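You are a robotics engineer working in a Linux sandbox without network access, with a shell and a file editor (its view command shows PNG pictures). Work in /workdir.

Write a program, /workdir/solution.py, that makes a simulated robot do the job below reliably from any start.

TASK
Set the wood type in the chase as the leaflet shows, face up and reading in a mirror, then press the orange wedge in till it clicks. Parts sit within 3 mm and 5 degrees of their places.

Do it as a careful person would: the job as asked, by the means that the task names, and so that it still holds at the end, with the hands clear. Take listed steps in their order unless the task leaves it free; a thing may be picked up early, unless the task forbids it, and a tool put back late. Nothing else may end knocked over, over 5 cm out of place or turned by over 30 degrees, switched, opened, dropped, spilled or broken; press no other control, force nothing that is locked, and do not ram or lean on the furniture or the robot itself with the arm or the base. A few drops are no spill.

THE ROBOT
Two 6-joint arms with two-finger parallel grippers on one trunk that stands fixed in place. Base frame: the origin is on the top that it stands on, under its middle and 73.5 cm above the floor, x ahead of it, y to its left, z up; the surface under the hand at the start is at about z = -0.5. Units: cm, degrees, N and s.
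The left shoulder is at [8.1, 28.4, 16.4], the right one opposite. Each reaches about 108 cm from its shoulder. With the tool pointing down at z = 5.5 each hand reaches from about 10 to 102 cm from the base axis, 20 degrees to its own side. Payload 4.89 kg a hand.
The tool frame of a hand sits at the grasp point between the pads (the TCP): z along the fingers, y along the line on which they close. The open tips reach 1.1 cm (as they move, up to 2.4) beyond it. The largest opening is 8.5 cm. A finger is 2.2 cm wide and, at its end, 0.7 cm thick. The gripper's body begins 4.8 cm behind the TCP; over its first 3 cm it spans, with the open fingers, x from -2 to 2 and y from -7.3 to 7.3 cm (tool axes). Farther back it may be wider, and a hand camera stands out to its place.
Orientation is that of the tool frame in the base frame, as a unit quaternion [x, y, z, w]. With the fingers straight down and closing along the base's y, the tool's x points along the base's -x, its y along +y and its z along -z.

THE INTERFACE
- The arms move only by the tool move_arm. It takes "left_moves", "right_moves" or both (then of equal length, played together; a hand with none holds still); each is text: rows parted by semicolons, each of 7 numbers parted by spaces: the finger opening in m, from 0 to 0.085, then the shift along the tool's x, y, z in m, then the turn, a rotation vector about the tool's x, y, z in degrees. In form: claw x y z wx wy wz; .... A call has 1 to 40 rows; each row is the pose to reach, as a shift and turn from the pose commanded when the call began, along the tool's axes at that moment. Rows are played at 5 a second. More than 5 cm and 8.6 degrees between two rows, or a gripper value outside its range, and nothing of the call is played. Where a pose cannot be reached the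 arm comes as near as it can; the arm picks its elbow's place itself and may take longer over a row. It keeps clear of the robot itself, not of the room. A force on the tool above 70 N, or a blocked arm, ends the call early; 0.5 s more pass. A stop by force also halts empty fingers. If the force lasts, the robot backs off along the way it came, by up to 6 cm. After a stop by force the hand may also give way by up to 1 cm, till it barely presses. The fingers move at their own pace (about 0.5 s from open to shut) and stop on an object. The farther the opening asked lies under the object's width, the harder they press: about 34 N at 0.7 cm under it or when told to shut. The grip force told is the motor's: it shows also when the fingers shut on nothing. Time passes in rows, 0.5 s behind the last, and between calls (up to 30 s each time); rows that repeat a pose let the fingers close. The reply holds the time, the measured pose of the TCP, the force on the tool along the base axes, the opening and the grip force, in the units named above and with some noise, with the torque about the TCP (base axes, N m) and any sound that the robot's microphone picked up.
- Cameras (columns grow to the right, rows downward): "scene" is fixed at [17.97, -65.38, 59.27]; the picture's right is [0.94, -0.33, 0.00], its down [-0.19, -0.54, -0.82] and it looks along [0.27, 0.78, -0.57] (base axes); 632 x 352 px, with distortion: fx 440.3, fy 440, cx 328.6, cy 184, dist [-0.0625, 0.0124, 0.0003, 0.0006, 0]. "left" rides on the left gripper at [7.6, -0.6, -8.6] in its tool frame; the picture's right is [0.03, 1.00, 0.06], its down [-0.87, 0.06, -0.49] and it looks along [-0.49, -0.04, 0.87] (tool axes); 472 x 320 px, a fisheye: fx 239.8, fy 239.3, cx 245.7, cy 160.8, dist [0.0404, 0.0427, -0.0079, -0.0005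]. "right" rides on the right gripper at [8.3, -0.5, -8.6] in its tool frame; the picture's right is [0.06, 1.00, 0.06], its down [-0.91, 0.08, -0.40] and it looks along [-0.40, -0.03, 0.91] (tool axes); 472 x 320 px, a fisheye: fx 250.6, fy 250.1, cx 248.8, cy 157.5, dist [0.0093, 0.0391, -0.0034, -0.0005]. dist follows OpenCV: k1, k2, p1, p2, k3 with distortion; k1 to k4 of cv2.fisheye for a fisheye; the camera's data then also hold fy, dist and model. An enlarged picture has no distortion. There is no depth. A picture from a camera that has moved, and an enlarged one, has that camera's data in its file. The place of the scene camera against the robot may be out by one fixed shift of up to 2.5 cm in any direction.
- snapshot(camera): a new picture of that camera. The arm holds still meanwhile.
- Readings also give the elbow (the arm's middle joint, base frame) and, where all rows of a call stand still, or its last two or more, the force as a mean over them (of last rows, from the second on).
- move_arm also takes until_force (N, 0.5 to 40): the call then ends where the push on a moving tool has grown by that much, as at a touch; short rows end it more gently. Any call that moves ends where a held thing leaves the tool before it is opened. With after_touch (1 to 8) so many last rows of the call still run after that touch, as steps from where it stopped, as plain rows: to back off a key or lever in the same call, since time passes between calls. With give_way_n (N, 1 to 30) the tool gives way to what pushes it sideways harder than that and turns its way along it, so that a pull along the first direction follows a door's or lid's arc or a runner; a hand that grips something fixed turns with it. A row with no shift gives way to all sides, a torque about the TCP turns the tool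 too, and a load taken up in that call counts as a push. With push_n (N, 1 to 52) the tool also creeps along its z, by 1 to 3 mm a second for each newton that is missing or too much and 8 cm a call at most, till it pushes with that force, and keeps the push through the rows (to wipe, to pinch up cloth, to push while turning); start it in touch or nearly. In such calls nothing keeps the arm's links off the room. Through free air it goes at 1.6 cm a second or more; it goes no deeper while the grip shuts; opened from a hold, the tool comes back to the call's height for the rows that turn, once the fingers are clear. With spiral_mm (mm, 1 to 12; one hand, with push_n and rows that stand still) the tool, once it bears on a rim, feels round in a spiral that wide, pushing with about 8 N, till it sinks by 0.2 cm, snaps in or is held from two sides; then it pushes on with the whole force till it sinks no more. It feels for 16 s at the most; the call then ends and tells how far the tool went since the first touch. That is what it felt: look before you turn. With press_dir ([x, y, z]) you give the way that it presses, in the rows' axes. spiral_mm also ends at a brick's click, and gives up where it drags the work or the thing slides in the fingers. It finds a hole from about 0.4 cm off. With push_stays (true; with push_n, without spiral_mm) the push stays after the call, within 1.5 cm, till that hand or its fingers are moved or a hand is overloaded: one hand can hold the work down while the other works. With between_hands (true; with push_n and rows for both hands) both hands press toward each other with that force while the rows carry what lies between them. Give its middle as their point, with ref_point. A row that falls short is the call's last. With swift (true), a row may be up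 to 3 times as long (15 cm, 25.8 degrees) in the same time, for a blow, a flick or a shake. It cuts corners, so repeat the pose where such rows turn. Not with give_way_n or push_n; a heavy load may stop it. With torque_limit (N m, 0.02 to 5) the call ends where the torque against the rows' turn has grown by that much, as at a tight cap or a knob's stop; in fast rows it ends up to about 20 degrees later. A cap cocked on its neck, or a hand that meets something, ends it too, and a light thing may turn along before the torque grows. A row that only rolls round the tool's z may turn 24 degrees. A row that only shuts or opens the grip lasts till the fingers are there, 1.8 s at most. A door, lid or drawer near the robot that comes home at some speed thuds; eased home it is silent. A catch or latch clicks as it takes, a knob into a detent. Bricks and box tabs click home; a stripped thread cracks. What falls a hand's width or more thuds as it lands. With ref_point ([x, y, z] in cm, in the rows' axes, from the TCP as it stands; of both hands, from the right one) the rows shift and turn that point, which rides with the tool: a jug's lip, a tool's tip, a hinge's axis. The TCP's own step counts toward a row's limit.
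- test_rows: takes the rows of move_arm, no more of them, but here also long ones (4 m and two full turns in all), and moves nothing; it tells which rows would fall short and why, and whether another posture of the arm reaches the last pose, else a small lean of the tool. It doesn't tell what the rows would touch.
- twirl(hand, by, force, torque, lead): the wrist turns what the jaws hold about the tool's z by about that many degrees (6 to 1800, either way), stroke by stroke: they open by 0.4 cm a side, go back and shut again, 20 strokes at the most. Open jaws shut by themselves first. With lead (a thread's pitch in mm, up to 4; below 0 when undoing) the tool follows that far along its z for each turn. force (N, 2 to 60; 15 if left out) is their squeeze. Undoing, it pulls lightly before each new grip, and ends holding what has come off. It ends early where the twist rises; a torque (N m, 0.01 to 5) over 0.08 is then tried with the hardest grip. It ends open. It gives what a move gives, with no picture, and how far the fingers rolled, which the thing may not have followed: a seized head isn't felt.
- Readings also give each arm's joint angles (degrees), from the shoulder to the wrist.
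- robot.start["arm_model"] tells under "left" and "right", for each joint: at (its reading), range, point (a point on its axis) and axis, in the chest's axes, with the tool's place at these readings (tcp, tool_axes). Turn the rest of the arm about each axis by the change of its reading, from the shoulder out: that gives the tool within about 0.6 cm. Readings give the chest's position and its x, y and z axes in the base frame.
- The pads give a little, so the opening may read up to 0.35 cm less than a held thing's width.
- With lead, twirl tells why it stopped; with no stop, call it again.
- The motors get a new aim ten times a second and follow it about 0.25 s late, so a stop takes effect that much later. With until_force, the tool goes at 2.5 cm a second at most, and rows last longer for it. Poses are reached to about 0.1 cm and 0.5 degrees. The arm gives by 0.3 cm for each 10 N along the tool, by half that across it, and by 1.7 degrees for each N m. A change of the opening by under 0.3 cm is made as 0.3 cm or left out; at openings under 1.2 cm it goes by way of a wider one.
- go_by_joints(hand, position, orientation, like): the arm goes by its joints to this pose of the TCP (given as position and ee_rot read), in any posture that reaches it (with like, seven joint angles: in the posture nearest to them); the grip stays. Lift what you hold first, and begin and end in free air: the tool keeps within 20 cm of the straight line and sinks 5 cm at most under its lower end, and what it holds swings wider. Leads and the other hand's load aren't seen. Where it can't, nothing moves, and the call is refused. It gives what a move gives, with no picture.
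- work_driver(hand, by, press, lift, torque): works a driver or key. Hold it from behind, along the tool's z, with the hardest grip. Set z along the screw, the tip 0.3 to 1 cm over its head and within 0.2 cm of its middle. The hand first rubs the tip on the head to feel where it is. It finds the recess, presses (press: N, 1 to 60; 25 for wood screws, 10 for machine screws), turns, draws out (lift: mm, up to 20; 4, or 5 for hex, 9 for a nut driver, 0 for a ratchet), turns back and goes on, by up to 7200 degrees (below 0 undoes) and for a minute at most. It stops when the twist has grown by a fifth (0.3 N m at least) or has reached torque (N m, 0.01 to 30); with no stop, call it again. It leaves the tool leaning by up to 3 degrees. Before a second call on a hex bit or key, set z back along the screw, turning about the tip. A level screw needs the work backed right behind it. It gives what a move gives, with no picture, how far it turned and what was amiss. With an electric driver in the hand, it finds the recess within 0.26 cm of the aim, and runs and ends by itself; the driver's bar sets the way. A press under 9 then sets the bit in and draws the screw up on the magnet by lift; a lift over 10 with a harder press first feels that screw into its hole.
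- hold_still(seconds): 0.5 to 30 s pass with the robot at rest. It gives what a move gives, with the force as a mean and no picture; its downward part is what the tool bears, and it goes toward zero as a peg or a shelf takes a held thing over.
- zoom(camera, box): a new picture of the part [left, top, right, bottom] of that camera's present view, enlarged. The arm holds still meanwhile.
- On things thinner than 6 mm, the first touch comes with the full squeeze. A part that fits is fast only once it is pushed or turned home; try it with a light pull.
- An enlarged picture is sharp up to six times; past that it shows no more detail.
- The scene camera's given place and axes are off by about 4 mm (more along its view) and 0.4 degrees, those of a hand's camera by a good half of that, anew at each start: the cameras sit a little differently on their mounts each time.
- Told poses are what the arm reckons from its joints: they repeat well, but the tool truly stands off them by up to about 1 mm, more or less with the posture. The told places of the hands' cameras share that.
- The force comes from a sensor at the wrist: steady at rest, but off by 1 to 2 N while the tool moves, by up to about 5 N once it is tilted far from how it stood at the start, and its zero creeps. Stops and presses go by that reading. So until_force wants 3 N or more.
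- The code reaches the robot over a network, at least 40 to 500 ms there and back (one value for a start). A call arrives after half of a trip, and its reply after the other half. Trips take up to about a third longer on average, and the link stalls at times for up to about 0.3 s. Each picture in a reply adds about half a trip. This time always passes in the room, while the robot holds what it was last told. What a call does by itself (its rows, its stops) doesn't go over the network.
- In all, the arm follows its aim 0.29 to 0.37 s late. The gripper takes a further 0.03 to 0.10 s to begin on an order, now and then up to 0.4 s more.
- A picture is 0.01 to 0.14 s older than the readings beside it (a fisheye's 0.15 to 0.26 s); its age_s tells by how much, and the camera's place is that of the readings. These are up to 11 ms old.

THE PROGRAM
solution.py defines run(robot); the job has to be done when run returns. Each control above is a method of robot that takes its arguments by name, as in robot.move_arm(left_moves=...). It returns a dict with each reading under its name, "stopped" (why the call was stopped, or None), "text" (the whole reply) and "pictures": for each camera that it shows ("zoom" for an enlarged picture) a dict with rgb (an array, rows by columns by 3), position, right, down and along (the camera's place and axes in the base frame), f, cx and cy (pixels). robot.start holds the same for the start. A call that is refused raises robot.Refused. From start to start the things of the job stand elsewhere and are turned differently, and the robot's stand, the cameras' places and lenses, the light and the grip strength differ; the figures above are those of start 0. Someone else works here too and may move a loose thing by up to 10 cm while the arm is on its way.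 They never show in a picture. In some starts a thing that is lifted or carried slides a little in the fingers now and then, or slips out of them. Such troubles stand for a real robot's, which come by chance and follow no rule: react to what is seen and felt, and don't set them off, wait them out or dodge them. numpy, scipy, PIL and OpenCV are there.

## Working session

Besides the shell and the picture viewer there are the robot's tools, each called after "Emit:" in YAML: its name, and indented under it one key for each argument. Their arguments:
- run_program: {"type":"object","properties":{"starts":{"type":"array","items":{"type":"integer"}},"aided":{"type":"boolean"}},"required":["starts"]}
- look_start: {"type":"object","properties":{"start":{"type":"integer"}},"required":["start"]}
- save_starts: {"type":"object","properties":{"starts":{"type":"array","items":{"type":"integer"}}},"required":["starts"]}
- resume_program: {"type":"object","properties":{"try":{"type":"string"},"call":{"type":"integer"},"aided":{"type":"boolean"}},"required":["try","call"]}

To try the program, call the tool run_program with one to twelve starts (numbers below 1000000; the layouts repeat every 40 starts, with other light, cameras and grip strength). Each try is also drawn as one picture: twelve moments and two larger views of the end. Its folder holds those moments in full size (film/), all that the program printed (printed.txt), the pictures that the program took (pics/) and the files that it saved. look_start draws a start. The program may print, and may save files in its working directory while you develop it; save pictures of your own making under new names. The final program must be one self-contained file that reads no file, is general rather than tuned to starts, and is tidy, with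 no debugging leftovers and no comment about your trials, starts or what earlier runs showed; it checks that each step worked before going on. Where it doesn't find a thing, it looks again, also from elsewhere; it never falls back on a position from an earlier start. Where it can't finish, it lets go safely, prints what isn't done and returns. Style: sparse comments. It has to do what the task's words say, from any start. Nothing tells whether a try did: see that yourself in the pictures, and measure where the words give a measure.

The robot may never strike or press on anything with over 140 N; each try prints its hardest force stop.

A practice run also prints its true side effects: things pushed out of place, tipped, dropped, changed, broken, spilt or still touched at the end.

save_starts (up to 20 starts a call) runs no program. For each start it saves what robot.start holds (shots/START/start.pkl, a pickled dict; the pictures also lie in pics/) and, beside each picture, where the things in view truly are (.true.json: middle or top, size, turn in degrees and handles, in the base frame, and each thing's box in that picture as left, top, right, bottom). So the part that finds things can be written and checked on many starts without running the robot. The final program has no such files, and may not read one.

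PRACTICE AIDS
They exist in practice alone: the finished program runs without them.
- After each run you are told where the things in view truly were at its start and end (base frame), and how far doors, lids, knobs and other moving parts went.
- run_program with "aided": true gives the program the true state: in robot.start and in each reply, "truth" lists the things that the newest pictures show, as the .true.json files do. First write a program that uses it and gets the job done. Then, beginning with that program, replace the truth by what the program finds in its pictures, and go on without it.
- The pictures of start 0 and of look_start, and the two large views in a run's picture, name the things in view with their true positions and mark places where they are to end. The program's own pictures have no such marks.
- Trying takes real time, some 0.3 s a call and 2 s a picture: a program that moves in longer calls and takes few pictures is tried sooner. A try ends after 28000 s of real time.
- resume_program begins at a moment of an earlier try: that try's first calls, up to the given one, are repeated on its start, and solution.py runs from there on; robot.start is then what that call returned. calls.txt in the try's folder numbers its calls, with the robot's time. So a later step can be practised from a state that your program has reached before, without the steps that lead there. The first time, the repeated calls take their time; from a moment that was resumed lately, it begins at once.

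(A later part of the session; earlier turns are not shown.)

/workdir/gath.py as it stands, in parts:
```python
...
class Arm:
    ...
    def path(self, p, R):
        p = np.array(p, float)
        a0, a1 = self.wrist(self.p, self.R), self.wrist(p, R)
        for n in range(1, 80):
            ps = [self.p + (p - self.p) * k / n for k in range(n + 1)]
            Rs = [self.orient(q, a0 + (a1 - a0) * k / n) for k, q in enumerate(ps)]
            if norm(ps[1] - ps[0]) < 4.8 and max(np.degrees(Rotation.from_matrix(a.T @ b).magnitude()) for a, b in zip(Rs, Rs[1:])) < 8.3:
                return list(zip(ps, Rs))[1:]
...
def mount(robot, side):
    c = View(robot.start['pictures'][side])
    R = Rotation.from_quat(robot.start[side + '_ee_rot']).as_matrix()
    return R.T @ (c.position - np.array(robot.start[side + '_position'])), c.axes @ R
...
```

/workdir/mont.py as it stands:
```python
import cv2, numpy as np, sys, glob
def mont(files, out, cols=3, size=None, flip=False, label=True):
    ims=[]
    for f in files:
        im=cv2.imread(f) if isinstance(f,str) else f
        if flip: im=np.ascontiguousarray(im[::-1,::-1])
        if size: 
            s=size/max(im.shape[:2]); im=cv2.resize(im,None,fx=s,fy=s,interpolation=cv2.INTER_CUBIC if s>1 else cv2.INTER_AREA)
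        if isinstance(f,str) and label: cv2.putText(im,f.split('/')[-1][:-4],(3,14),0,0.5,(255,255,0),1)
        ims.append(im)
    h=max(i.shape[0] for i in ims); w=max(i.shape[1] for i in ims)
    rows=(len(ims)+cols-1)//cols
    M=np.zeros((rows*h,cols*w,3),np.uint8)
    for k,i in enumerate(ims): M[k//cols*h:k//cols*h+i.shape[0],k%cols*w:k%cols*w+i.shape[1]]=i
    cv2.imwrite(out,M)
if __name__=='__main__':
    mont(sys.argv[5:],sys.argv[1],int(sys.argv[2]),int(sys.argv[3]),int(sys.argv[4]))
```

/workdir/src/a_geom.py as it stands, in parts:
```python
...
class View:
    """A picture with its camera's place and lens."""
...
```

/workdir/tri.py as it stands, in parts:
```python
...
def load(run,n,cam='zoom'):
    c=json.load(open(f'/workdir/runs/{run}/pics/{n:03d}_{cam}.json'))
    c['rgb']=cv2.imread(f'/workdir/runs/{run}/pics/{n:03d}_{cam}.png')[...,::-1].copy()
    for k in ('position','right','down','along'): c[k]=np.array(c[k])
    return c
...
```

View /workdir/v/a.png

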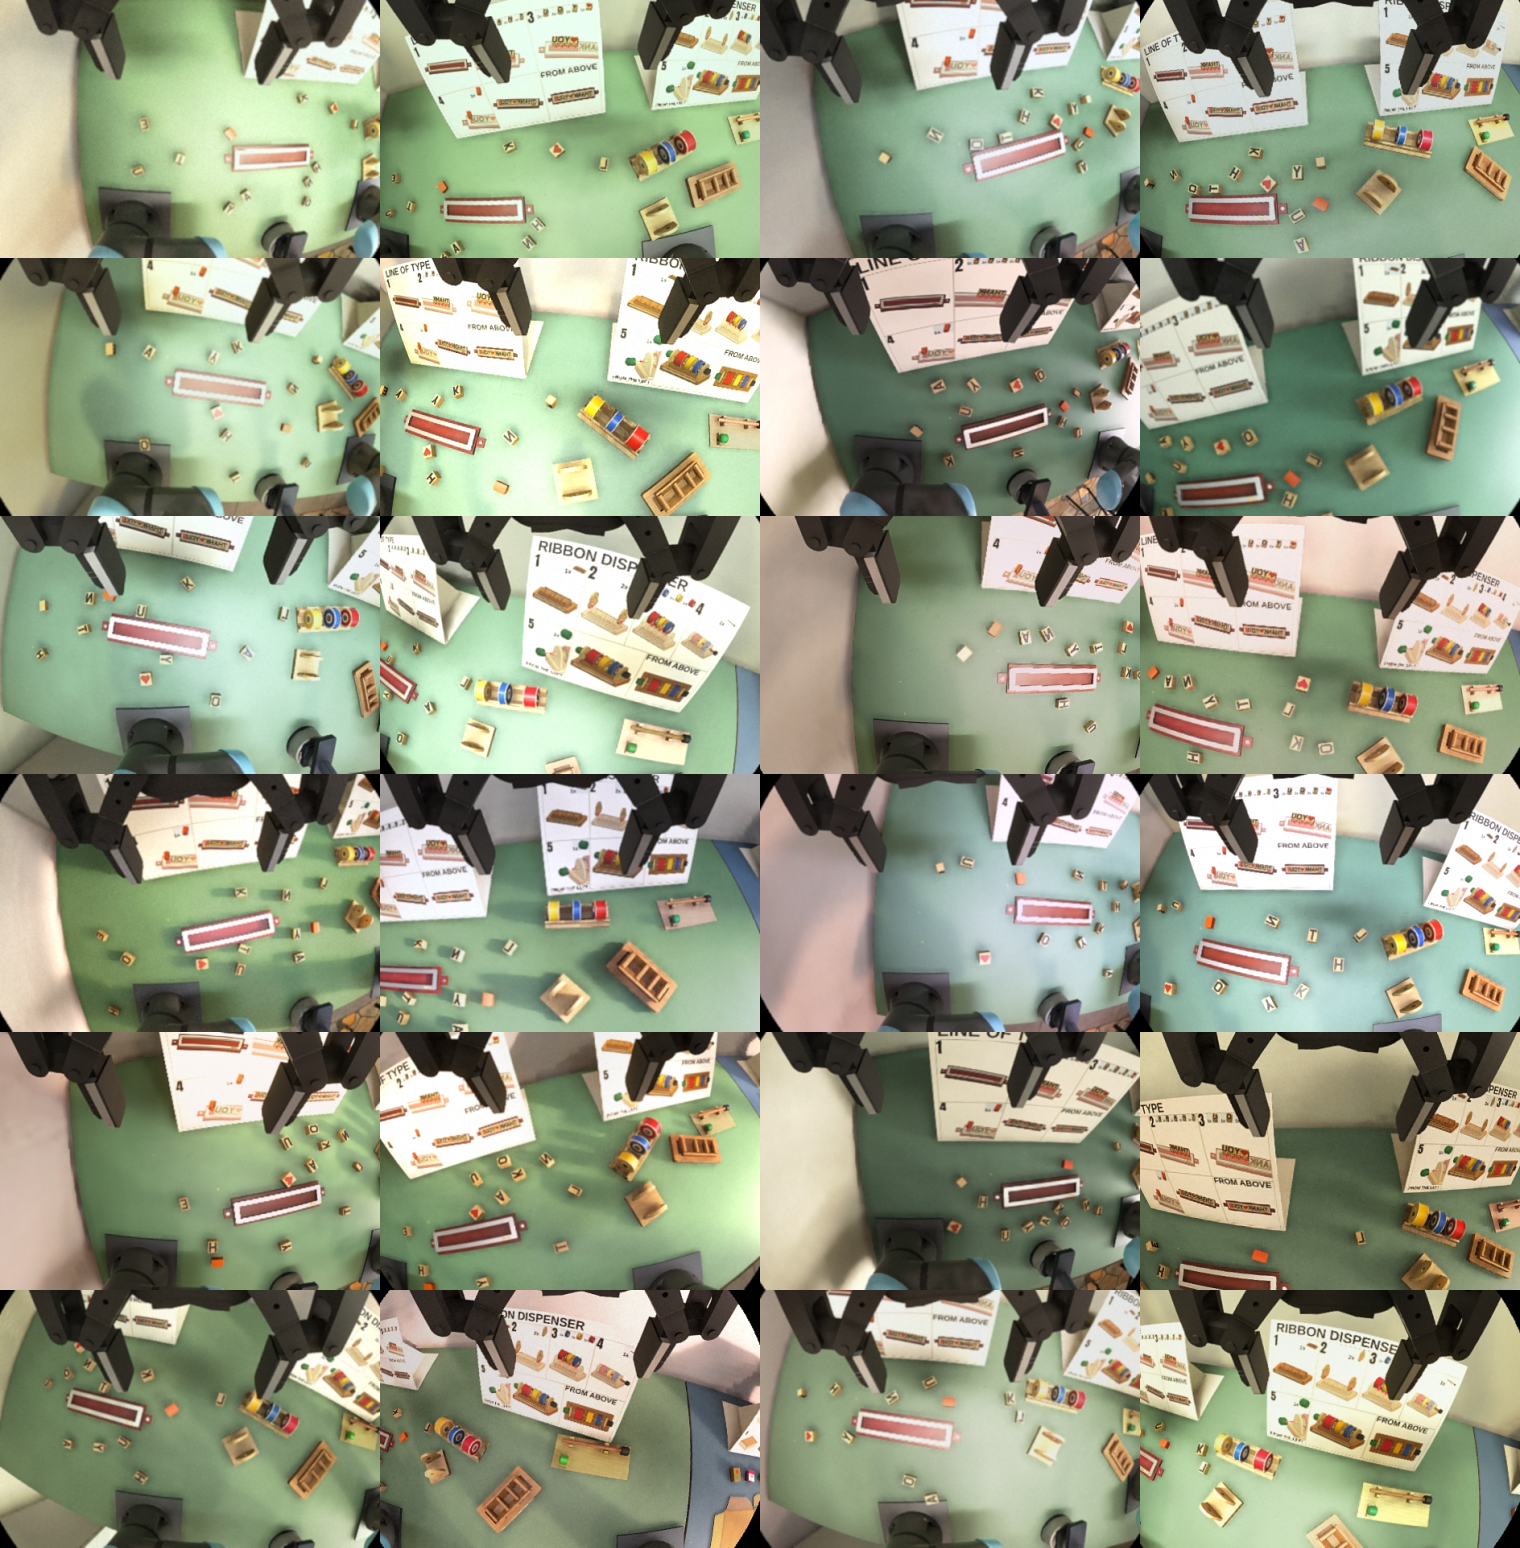

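```bash
cd /workdir; cat > t5.py <<'E'
import pickle,sys,glob; sys.path.insert(0,'src')
from a_geom import *
from mont import mont
ims=[]
for s in (41,42,44,45,46,50,53,57,63,65,71,78):
    st,D=pickle.load(open(f'runs/010_start{s}/survey.pkl','rb'))
    V=[View(o['pictures'][side]) for side,o in D if side in o['pictures']]
    for v in V[-3:-1]:
        f=np.log(cv2.GaussianBlur(v.rgb.astype(np.float32),(0,0),1.2)+8)
        g=f[...,1]-0.75*f[...,0]-0.25*f[...,2]
        fing=(v.rgb.max(2)<70)&(v.rgb.max(2)>15); fing[:240]=0
        ref=np.median(g[fing])
        im=cv2.applyColorMap(np.clip((g-ref+0.2)/0.7*255,0,255).astype(np.uint8),cv2.COLORMAP_TURBO)[::-1,::-1].copy()
        cv2.putText(im,'%d %.2f'%(s,ref),(150,20),0,0.7,(255,255,255),2)
        ims.append(im)
mont(ims,'v/a.png',4,size=330)
E
python3 t5.py
```

```text
(no output)
```

View /workdir/v/a.png

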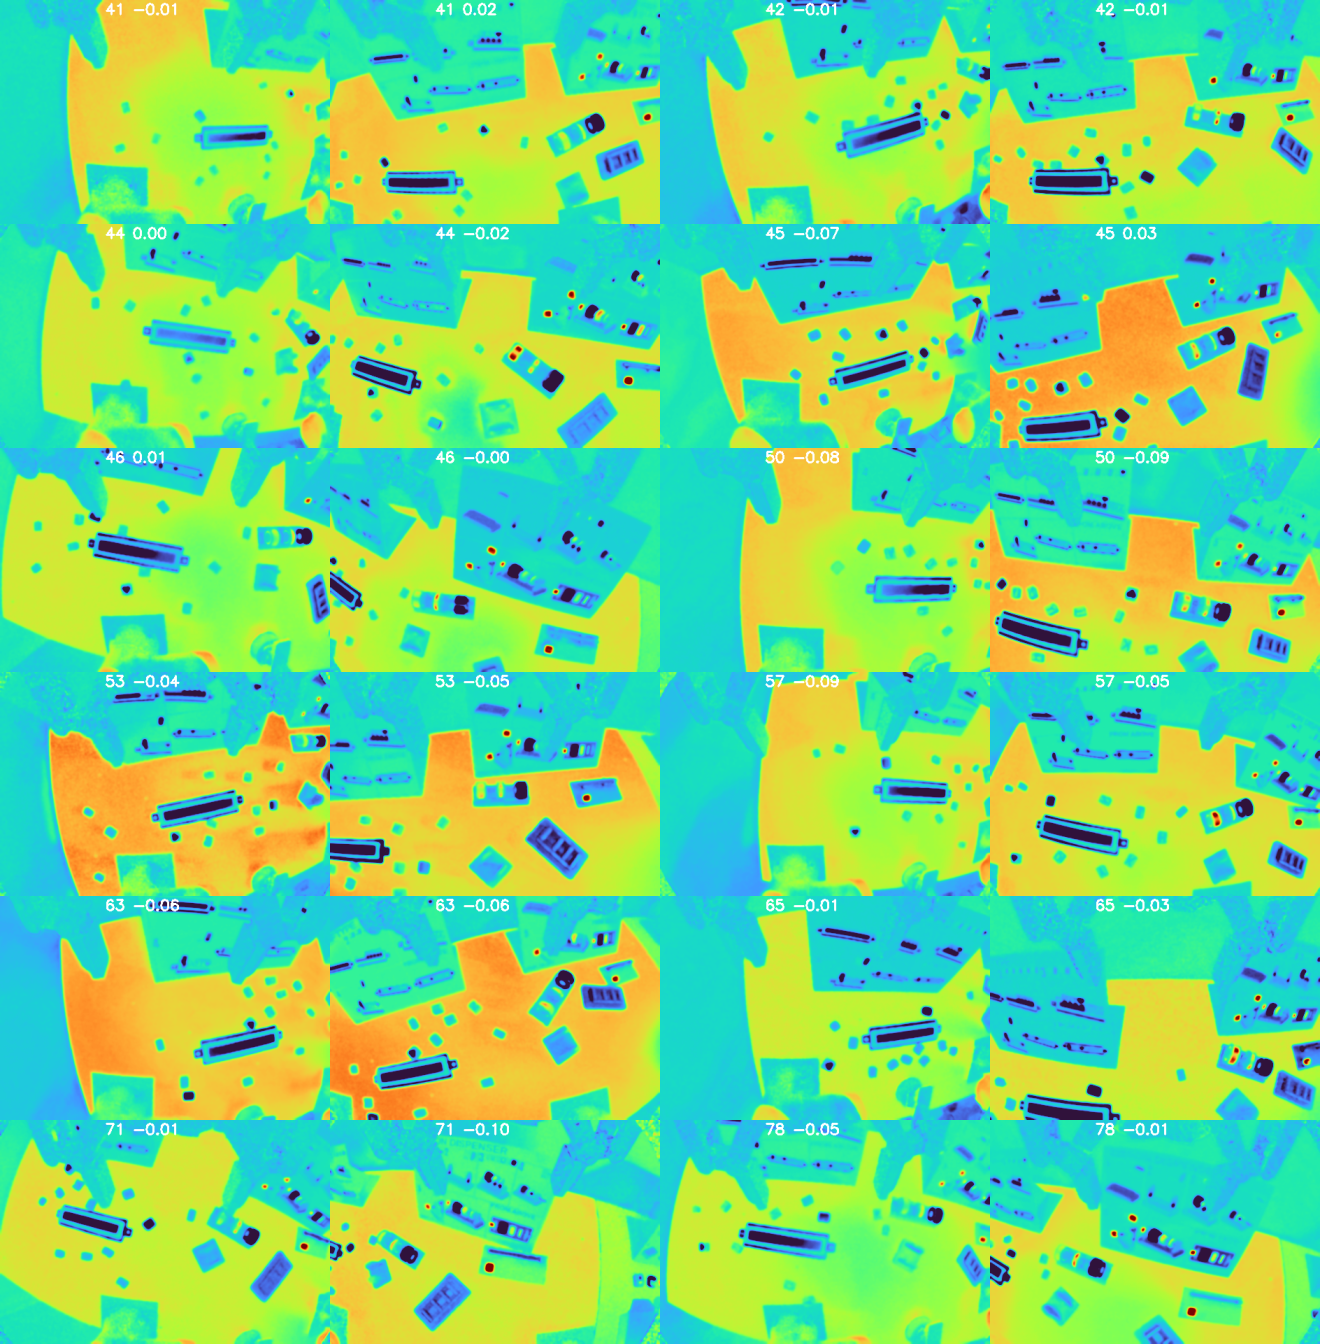

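```bash
cd /workdir && ls && cat src/a_geom.py && cat gath.py
```

```text
base.py
gath.py
mont.py
pics
runs
shots
solution.py
src
st.py
st2.py
start0
t1.py
t2.py
t3.py
t4.py
t5.py
tr.py
tri.py
v
"""Set THANK(heart)YOU in the chase, mirrored and face up, then lock the line with the wedge.

Lengths are in cm, angles in degrees, forces in N.
"""
import itertools

import cv2
import numpy as np
from scipy import ndimage
from scipy.optimize import least_squares
from scipy.spatial.transform import Rotation

UP = np.array([0.0, 0.0, 1.0])
DOWN = np.diag([-1.0, 1.0, -1.0])


class Trouble(Exception):
    """A step that cannot be finished."""


# ---------------------------------------------------------------- geometry

def turn(axis, angle):
    return Rotation.from_euler(axis, angle, degrees=True).as_matrix()


def rotvec(vector):
    return Rotation.from_rotvec(vector, degrees=True).as_matrix()


def wrap(angle):
    return (angle + 180.0) % 360.0 - 180.0


def bearing(v):
    return np.degrees(np.arctan2(v[1], v[0]))


def norm(v):
    return np.linalg.norm(v, axis=-1)


def at_height(p, z):
    return np.array([p[0], p[1], z], float)


class View:
    """A picture with its camera's place and lens."""

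    def __init__(self, data):
        self.rgb = data['rgb']
        self.position = np.array(data['position'], float)
        self.axes = np.array([data['right'], data['down'], data['along']], float)
        self.focal = np.array([data['f'], data.get('fy', data['f'])])
        self.centre = np.array([data['cx'], data['cy']])
        self.model, self.dist = data.get('model'), data.get('dist')
        self.size = np.array(self.rgb.shape[1::-1])

    def project(self, points):
        q = (np.asarray(points, float) - self.position) @ self.axes.T
        xy = q[..., :2] / np.maximum(q[..., 2:], 1e-3)
        r = norm(xy)[..., None] + 1e-9
        if self.model == 'fisheye':
            t = np.minimum(np.arctan(r), 1.4)
            xy = xy / r * t * np.polyval([*self.dist[::-1], 1.0], t * t)
        elif self.model:
            k1, k2, _, _, k3 = self.dist
            xy = xy * np.polyval([k3, k2, k1, 1.0], np.minimum(r, 1.2) ** 2)
        return xy * self.focal + self.centre

    def shows(self, points, margin=2):
        uv = self.project(points)
        return np.all((uv >= margin) & (uv <= self.size - 1 - margin), axis=-1)

    def sample(self, image, points, outside=0.0):
        uv = np.clip(self.project(points), -99, 9999).astype(np.float32)
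        return cv2.remap(image, uv[..., 0], uv[..., 1], cv2.INTER_LINEAR,
                         borderMode=cv2.BORDER_CONSTANT, borderValue=(outside,) * 3)

import pickle
class Arm:
    OFF, HAND = 13.3, 24.2
    def __init__(self, robot, side):
        self.robot, self.side = robot, side
        self.base = np.array(robot.start['arm_model'][side]['point'][0][:2])
        self.note(robot.start)
    def note(self, reply):
        self.reply = reply
        self.p = np.array(reply[self.side + '_position'], float)
        self.R = Rotation.from_quat(reply[self.side + '_ee_rot']).as_matrix()
        self.w = reply[self.side + '_width']
    def wrist(self, p, R):
        w = (p - self.HAND * R[:, 2])[:2] - self.base
        h = bearing(w) + np.degrees(np.arcsin(min(1, self.OFF / norm(w))))
        return Rotation.from_matrix(turn('z', -h) @ R @ DOWN).as_euler('YXZ', degrees=True)
    def orient(self, p, ang):
        Rr = turn('YXZ', ang) @ DOWN
        v = p[:2] - self.base
        h = bearing(v) + np.degrees(np.arcsin(np.clip((self.OFF - self.HAND * Rr[1, 2]) / norm(v), -1, 1)))
        return turn('z', h) @ Rr
    def path(self, p, R):
        p = np.array(p, float)
        a0, a1 = self.wrist(self.p, self.R), self.wrist(p, R)
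        for n in range(1, 80):
            ps = [self.p + (p - self.p) * k / n for k in range(n + 1)]
            Rs = [self.orient(q, a0 + (a1 - a0) * k / n) for k, q in enumerate(ps)]
            if norm(ps[1] - ps[0]) < 4.8 and max(np.degrees(Rotation.from_matrix(a.T @ b).magnitude()) for a, b in zip(Rs, Rs[1:])) < 8.3:
                return list(zip(ps, Rs))[1:]
    def rows(self, poses, w):
        return ';'.join(' '.join('%.5f' % v for v in [w / 100, *(self.R.T @ (p - self.p) / 100), *Rotation.from_matrix(self.R.T @ R).as_rotvec(degrees=True)]) for p, R in poses)
    def go(self, p, R, w=None, hold=1, **kw):
        poses = self.path(p, R); poses += poses[-1:] * hold
        w = min(8.5, self.w if w is None else w)
        while poses:
            self.note(self.robot.move_arm(**{self.side + '_moves': self.rows(poses[:40], w)}, **kw)); poses = poses[40:]
        if self.reply['stopped'] or norm(self.p - p) > 0.3: print('SHORT', self.side, p, self.p, self.reply['stopped'])
        return self.reply

def mount(robot, side):
    c = View(robot.start['pictures'][side])
    R = Rotation.from_quat(robot.start[side + '_ee_rot']).as_matrix()
    return R.T @ (c.position - np.array(robot.start[side + '_position'])), c.axes @ R
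def zoom_at(robot, arm, P, rad):
    t, A = mount(robot, arm.side)
    c = View(robot.start['pictures'][arm.side]); c.position = arm.p + arm.R @ t; c.axes = A @ arm.R.T
    u = c.project(P)
    h = c.focal[0] * rad / np.linalg.norm(np.array(P) - c.position)
    return robot.zoom(camera=arm.side, box=[int(u[0] - h), int(u[1] - h), int(u[0] + h), int(u[1] + h)])
def say(a, tag=''):
    r = a.reply; s = a.side
    print(tag, 't', r['time_s'], r[s+'_position'], 'F', r[s+'_ft_force'], r.get(s+'_mean force'), 'T', r[s+'_torque'], 'w', r[s+'_width'], r[s+'_gripper_force'], r['stopped'], {k:v for k,v in r.items() if not k.startswith(('left','right','chest','text','pict','time','stopped','truth'))})
```

```bash
cd /workdir && cat solution.py && cat tr.py mont.py tri.py && ls runs && cat shots/0/*.true.json | head -c 2500; ls shots/0 shots/0/*
```

```text
"""Set THANK(heart)YOU in the chase, mirrored and face up, then lock the line with the wedge.

Lengths are in cm, angles in degrees, forces in N.
"""
import itertools

import cv2
import numpy as np
from scipy import ndimage
from scipy.optimize import least_squares
from scipy.spatial.transform import Rotation

UP = np.array([0.0, 0.0, 1.0])
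DOWN = np.diag([-1.0, 1.0, -1.0])


class Trouble(Exception):
    """A step that cannot be finished."""


# ---------------------------------------------------------------- geometry

def turn(axis, angle):
    return Rotation.from_euler(axis, angle, degrees=True).as_matrix()


def rotvec(vector):
    return Rotation.from_rotvec(vector, degrees=True).as_matrix()


def wrap(angle):
    return (angle + 180.0) % 360.0 - 180.0


def bearing(v):
    return np.degrees(np.arctan2(v[1], v[0]))


def norm(v):
    return np.linalg.norm(v, axis=-1)


def at_height(p, z):
    return np.array([p[0], p[1], z], float)


class View:
    """A picture with its camera's place and lens."""

    def __init__(self, data):
        self.rgb = data['rgb']
        self.position = np.array(data['position'], float)
        self.axes = np.array([data['right'], data['down'], data['along']], float)
        self.focal = np.array([data['f'], data.get('fy', data['f'])])
        self.centre = np.array([data['cx'], data['cy']])
        self.model, self.dist = data.get('model'), data.get('dist')
        self.size = np.array(self.rgb.shape[1::-1])

    def project(self, points):
        q = (np.asarray(points, float) - self.position) @ self.axes.T
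        xy = q[..., :2] / np.maximum(q[..., 2:], 1e-3)
        r = norm(xy)[..., None] + 1e-9
        if self.model == 'fisheye':
            t = np.minimum(np.arctan(r), 1.4)
            xy = xy / r * t * np.polyval([*self.dist[::-1], 1.0], t * t)
        elif self.model:
            k1, k2, _, _, k3 = self.dist
            xy = xy * np.polyval([k3, k2, k1, 1.0], np.minimum(r, 1.2) ** 2)
        return xy * self.focal + self.centre

    def shows(self, points, margin=2):
        uv = self.project(points)
        return np.all((uv >= margin) & (uv <= self.size - 1 - margin), axis=-1)

    def sample(self, image, points, outside=0.0):
        uv = np.clip(self.project(points), -99, 9999).astype(np.float32)
        return cv2.remap(image, uv[..., 0], uv[..., 1], cv2.INTER_LINEAR,
                         borderMode=cv2.BORDER_CONSTANT, borderValue=(outside,) * 3)

import pickle
class Arm:
    OFF, HAND = 13.3, 24.2
    def __init__(self, robot, side):
        self.robot, self.side = robot, side
        self.base = np.array(robot.start['arm_model'][side]['point'][0][:2])
        self.note(robot.start)
    def note(self, reply):
        self.reply = reply
        self.p = np.array(reply[self.side + '_position'], float)
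        self.R = Rotation.from_quat(reply[self.side + '_ee_rot']).as_matrix()
        self.w = reply[self.side + '_width']
    def wrist(self, p, R):
        w = (p - self.HAND * R[:, 2])[:2] - self.base
        h = bearing(w) + np.degrees(np.arcsin(min(1, self.OFF / norm(w))))
        return Rotation.from_matrix(turn('z', -h) @ R @ DOWN).as_euler('YXZ', degrees=True)
    def orient(self, p, ang):
        Rr = turn('YXZ', ang) @ DOWN
        v = p[:2] - self.base
        h = bearing(v) + np.degrees(np.arcsin(np.clip((self.OFF - self.HAND * Rr[1, 2]) / norm(v), -1, 1)))
        return turn('z', h) @ Rr
    def path(self, p, R):
        p = np.array(p, float)
        a0, a1 = self.wrist(self.p, self.R), self.wrist(p, R)
        for n in range(1, 80):
            ps = [self.p + (p - self.p) * k / n for k in range(n + 1)]
            Rs = [self.orient(q, a0 + (a1 - a0) * k / n) for k, q in enumerate(ps)]
            if norm(ps[1] - ps[0]) < 4.8 and max(np.degrees(Rotation.from_matrix(a.T @ b).magnitude()) for a, b in zip(Rs, Rs[1:])) < 8.3:
                return list(zip(ps, Rs))[1:]
    def rows(self, poses, w):
        return ';'.join(' '.join('%.5f' % v for v in [w / 100, *(self.R.T @ (p - self.p) / 100), *Rotation.from_matrix(self.R.T @ R).as_rotvec(degrees=True)]) for p, R in poses)
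    def go(self, p, R, w=None, hold=1, **kw):
        poses = self.path(p, R); poses += poses[-1:] * hold
        w = min(8.5, self.w if w is None else w)
        while poses:
            self.note(self.robot.move_arm(**{self.side + '_moves': self.rows(poses[:40], w)}, **kw)); poses = poses[40:]
        if self.reply['stopped'] or norm(self.p - p) > 0.3: print('SHORT', self.side, p, self.p, self.reply['stopped'])
        return self.reply

def mount(robot, side):
    c = View(robot.start['pictures'][side])
    R = Rotation.from_quat(robot.start[side + '_ee_rot']).as_matrix()
    return R.T @ (c.position - np.array(robot.start[side + '_position'])), c.axes @ R
def zoom_at(robot, arm, P, rad):
    t, A = mount(robot, arm.side)
    c = View(robot.start['pictures'][arm.side]); c.position = arm.p + arm.R @ t; c.axes = A @ arm.R.T
    u = c.project(P)
    h = c.focal[0] * rad / np.linalg.norm(np.array(P) - c.position)
    return robot.zoom(camera=arm.side, box=[int(u[0] - h), int(u[1] - h), int(u[0] + h), int(u[1] + h)])
def say(a, tag=''):
    r = a.reply; s = a.side
    print(tag, 't', r['time_s'], r[s+'_position'], 'F', r[s+'_ft_force'], r.get(s+'_mean force'), 'T', r[s+'_torque'], 'w', r[s+'_width'], r[s+'_gripper_force'], r['stopped'], {k:v for k,v in r.items() if not k.startswith(('left','right','chest','text','pict','time','stopped','truth'))})

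def run(robot):
    R, L = Arm(robot, 'right'), Arm(robot, 'left')
    D = []
    def snap(a):
        o = robot.snapshot(camera=a.side); D.append((a.side, o))
    def zm(a, P, r):
        try: D.append((a.side, zoom_at(robot, a, P, r)))
        except Exception as e: print(e)
    for a in (R, L): a.go(at_height(a.p, 37), DOWN)
    R.go([32,-22,37], DOWN)
    far = L.p[1] > 70
    if far: 
        L.go([40,70,37], turn('y',15)@DOWN); snap(L); zm(L,[32,65,2],13)
    L.go([38,30,37], DOWN); snap(L); zm(L,[40,30,2],13)
    L.go([38,30,37], turn('y',25)@DOWN); snap(L); zm(L,[25,32,2],13)
    R.go([36,-20,37], DOWN); snap(R); zm(R,[40,-10,2],13)
    R.go([38,-2,37], turn('y',25)@DOWN); snap(R); zm(R,[25,0,2],13)
    print([k for k in L.reply if 'press' in k or 'leant' in k] or '', end='')
    pickle.dump((robot.start, D), open('survey.pkl','wb'))
import json,glob,sys
def truth(s):
    T={}
    for c in ('scene','left','right'):
        for t in json.load(open(f'/workdir/shots/{s}/pics/000_{c}.true.json'))['things']:
            T[t['name']]=t
    return T
if __name__=='__main__':
  for s in sys.argv[1:]:
    print('==',s)
    for n,t in sorted(truth(s).items()):
        print('  ',{k:v for k,v in t.items() if k!='box'}.values())
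import cv2, numpy as np, sys, glob
def mont(files, out, cols=3, size=None, flip=False, label=True):
    ims=[]
    for f in files:
        im=cv2.imread(f) if isinstance(f,str) else f
        if flip: im=np.ascontiguousarray(im[::-1,::-1])
        if size: 
            s=size/max(im.shape[:2]); im=cv2.resize(im,None,fx=s,fy=s,interpolation=cv2.INTER_CUBIC if s>1 else cv2.INTER_AREA)
        if isinstance(f,str) and label: cv2.putText(im,f.split('/')[-1][:-4],(3,14),0,0.5,(255,255,0),1)
        ims.append(im)
    h=max(i.shape[0] for i in ims); w=max(i.shape[1] for i in ims)
    rows=(len(ims)+cols-1)//cols
    M=np.zeros((rows*h,cols*w,3),np.uint8)
    for k,i in enumerate(ims): M[k//cols*h:k//cols*h+i.shape[0],k%cols*w:k%cols*w+i.shape[1]]=i
    cv2.imwrite(out,M)
if __name__=='__main__':
    mont(sys.argv[5:],sys.argv[1],int(sys.argv[2]),int(sys.argv[3]),int(sys.argv[4]))
import json, numpy as np, cv2
from base import *
def load(run,n,cam='zoom'):
    c=json.load(open(f'/workdir/runs/{run}/pics/{n:03d}_{cam}.json'))
    c['rgb']=cv2.imread(f'/workdir/runs/{run}/pics/{n:03d}_{cam}.png')[...,::-1].copy()
    for k in ('position','right','down','along'): c[k]=np.array(c[k])
    return c
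def ray(c,u):
    d=axes(c).T@np.array([(u[0]-c['cx'])/c['f'],(u[1]-c['cy'])/c['f'],1]); return d/np.linalg.norm(d)
def tri(obs):
    A=np.zeros((3,3));b=np.zeros(3)
    for c,u in obs:
        d=ray(c,u);M=np.eye(3)-np.outer(d,d);A+=M;b+=M@c['position']
    P=np.linalg.solve(A,b)
    return P,[np.linalg.norm(np.cross(P-c['position'],ray(c,u))).round(3) for c,u in obs]
def onz(c,u,z):
    d=ray(c,u); return c['position']+d*(z-c['position'][2])/d[2]
002_start1
004_start0
005_start0
007_start0
008_start12
008_start34
009_start0
010_start41
010_start42
010_start44
010_start45
010_start46
010_start50
010_start53
010_start57
010_start63
010_start65
010_start71
010_start78
shots/0/start.pkl

shots/0:
pics
start.pkl

shots/0/pics:
000_left.json
000_left.png
000_left.true.json
000_right.json
000_right.png
000_right.true.json
000_scene.json
000_scene.png
000_scene.true.jsoncat: 'shots/0/*.true.json': No such file or directory
```

View /workdir/start0/pics/000_scene.png

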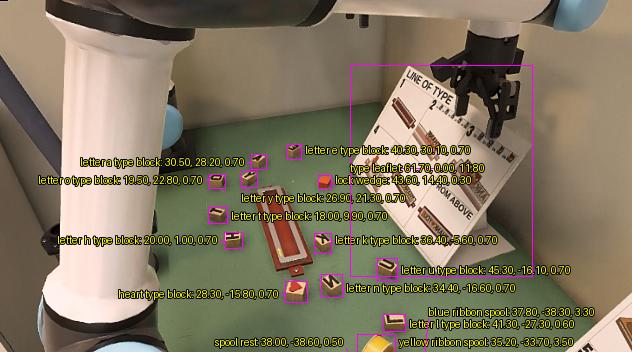

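```bash
cd /workdir && python3 mont.py v/m1.png 2 472 0 runs/009_start0/pics/038_zoom.png runs/009_start0/pics/043_zoom.png runs/009_start0/pics/048_zoom.png runs/009_start0/pics/051_zoom.png; ls runs/005_start0/pics/*.png | tr '\n' ' '; python3 tr.py 0; python3 - <<'E'
import pickle
s=pickle.load(open('shots/0/start.pkl','rb'))
print(s.keys()); print(s['arm_model']); print(s['text'][:1500])
E
```

```text
runs/005_start0/pics/000_left.png runs/005_start0/pics/000_right.png runs/005_start0/pics/000_scene.png runs/005_start0/pics/005_zoom.png runs/005_start0/pics/006_right.png runs/005_start0/pics/008_zoom.png runs/005_start0/pics/011_zoom.png runs/005_start0/pics/013_zoom.png runs/005_start0/pics/015_zoom.png runs/005_start0/pics/018_zoom.png runs/005_start0/pics/020_zoom.png runs/005_start0/pics/022_zoom.png runs/005_start0/pics/025_zoom.png runs/005_start0/pics/027_zoom.png runs/005_start0/pics/030_zoom.png runs/005_start0/pics/033_zoom.png runs/005_start0/pics/035_zoom.png == 0
   dict_values(['blue ribbon spool', [37.8, -38.3, 3.3], [5.5, 5.5, 1.8], -61.0, 90, [0.6, 6.1]])
   dict_values(['heart type block', [28.3, -15.8, 0.7], [2.7, 3.0, 2.3], 62.0, 0, [-0.5, 1.8]])
   dict_values(['letter a type block', [30.5, 28.2, 0.7], [2.3, 3.0, 2.3], -50.0, 0, [-0.5, 1.8]])
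   dict_values(['letter e type block', [40.3, 30.1, 0.7], [2.1, 3.2, 2.4], -54.0, 0, [-0.5, 1.9]])
   dict_values(['letter h type block', [20.0, 1.0, 0.7], [2.2, 3.0, 2.3], -100.0, 0, [-0.5, 1.8]])
   dict_values(['letter k type block', [36.4, -5.6, 0.7], [2.2, 3.0, 2.3], 14.0, 0, [-0.5, 1.8]])
   dict_values(['letter l type block', [41.3, -27.3, 0.6], [1.8, 3.0, 2.2], -107.0, 0, [-0.5, 1.7]])
   dict_values(['letter n type block', [34.4, -16.6, 0.7], [2.3, 3.0, 2.3], 19.0, 0, [-0.5, 1.8]])
   dict_values(['letter o type block', [19.5, 22.8, 0.7], [2.4, 3.0, 2.3], -113.0, 0, [-0.5, 1.8]])
   dict_values(['letter t type block', [18.0, 9.9, 0.7], [2.0, 3.0, 2.3], 50.0, 0, [-0.5, 1.8]])
   dict_values(['letter u type block', [45.3, -16.1, 0.7], [2.1, 3.0, 2.3], 36.0, 0, [-0.5, 1.8]])
   dict_values(['letter y type block', [26.9, 21.3, 0.7], [2.1, 3.0, 2.3], -56.0, 0, [-0.5, 1.8]])
   dict_values(['lock wedge', [43.6, 14.4, 0.3], [1.6, 3.0, 2.3], -39.0, 90, [-0.5, 1.1]])
   dict_values(['spool rest', [38.0, -38.6, 0.5], [15.9, 6.7, 1.9], -61.0, 0, [-0.5, 1.4]])
   dict_values(['type leaflet', [61.7, 0.0, 11.8], [39.0, 17.9, 24.7], -87.0, 0, [-0.5, 24.2]])
   dict_values(['yellow ribbon spool', [35.2, -33.7, 3.5], [5.7, 5.7, 2.4], 119.0, 90, [0.6, 6.3]])
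dict_keys(['stopped', 'text', 'time_s', 'left_position', 'left_ee_rot', 'left_ft_force', 'left_torque', 'left_width', 'left_gripper_force', 'left_joint angles', 'left_elbow', 'right_position', 'right_ee_rot', 'right_ft_force', 'right_torque', 'right_width', 'right_gripper_force', 'right_joint angles', 'right_elbow', 'chest position', 'chest axes', 'pictures', 'arm_model'])
{'left': {'at': [-8.92, 4.25, 0.0, 90.98, 95.24, 90.0, -8.9], 'range': [[-170.0, 170.0], [-95.0, 112.0], [0.0, 0.0], [2.0, 164.0], [-66.0, 273.0], [-170.0, 170.0], [-175.0, 175.0]], 'point': [[6.0, 42.0, 0.0], [8.14, 28.37, 0.0], [8.14, 28.37, 0.0], [9.22, 41.8, 42.39], [47.79, 47.85, 38.81], [49.76, 35.31, 38.81], [59.64, 36.86, 28.81]], 'axis': [[0.0, 0.0, -1.0], [-0.1551, 0.9879, 0.0], [0.0, 0.0, 0.0], [-0.1551, 0.9879, 0.0], [0.1551, -0.9879, 0.0], [0.9879, 0.1551, 0.0001], [-0.0001, 0.0, 1.0]], 'slides': [False, False, False, False, False, False, False], 'tcp': [59.64, 36.86, 14.61], 'tool_axes': [[-1.0, -0.0004, -0.0001], [-0.0004, 1.0, 0.0], [0.0001, 0.0, -1.0]]}, 'right': {'at': [16.43, 19.06, 0.0, 81.09, 100.21, 90.01, 16.41], 'range': [[-170.0, 170.0], [-95.0, 112.0], [0.0, 0.0], [2.0, 164.0], [-66.0, 273.0], [-170.0, 170.0], [-175.0, 175.0]], 'point': [[6.0, -42.0, 0.0], [2.1, -28.76, 0.0], [2.1, -28.76, 0.0], [19.12, -37.4, 40.17], [56.13, -26.49, 33.27], [52.53, -14.31, 33.27], [62.14, -11.48, 23.28]], 'axis': [[0.0, 0.0, 1.0], [-0.2829, 0.9592, 0.0], [0.0, 0.0, 0.0], [-0.2829, 0.9592, 0.0], [0.2829, -0.9592, 0.0], [-0.9592, -0.2829, -0.0011], [0.0011, 0.0002, -1.0]], 'slides': [False, False, False, False, False, False, False], 'tcp': [62.15, -11.47, 9.07], 'tool_axes': [[-1.0, -0.0003, -0.0011], [-0.0003, 1.0, 0.0002], [0.0011, 0.0002, -1.0]]}}
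time_s: 0.0
left_position: [59.65, 36.87, 31.01]
left_ee_rot: [0.0, 1.0, 0.0, 0.0]
left_ft_force: [0.0, 0.0, 0.0]
left_torque: [0.0, 0.0, 0.0]
left_width: 8.5
left_gripper_force: 0.0
left_joint angles: [-8.9, 4.3, 0.0, 91.0, 95.2, 90.0, -8.9]
left_elbow: [9.19, 41.82, 58.8]
right_position: [62.15, -11.48, 25.47]
right_ee_rot: [0.0, 1.0, 0.0, 0.001]
right_ft_force: [0.0, 0.0, 0.0]
right_torque: [0.0, 0.0, 0.0]
right_width: 8.5
right_gripper_force: 0.1
right_joint angles: [16.4, 19.1, 0.0, 81.1, 100.2, 90.0, 16.4]
right_elbow: [19.1, -37.41, 56.59]
chest position: [-0.0, 0.01, 16.38]
chest axes: [[1.0, 0.0, 0.0], [0.0, 1.0, 0.0], [0.0, 0.0, 1.0]]
```

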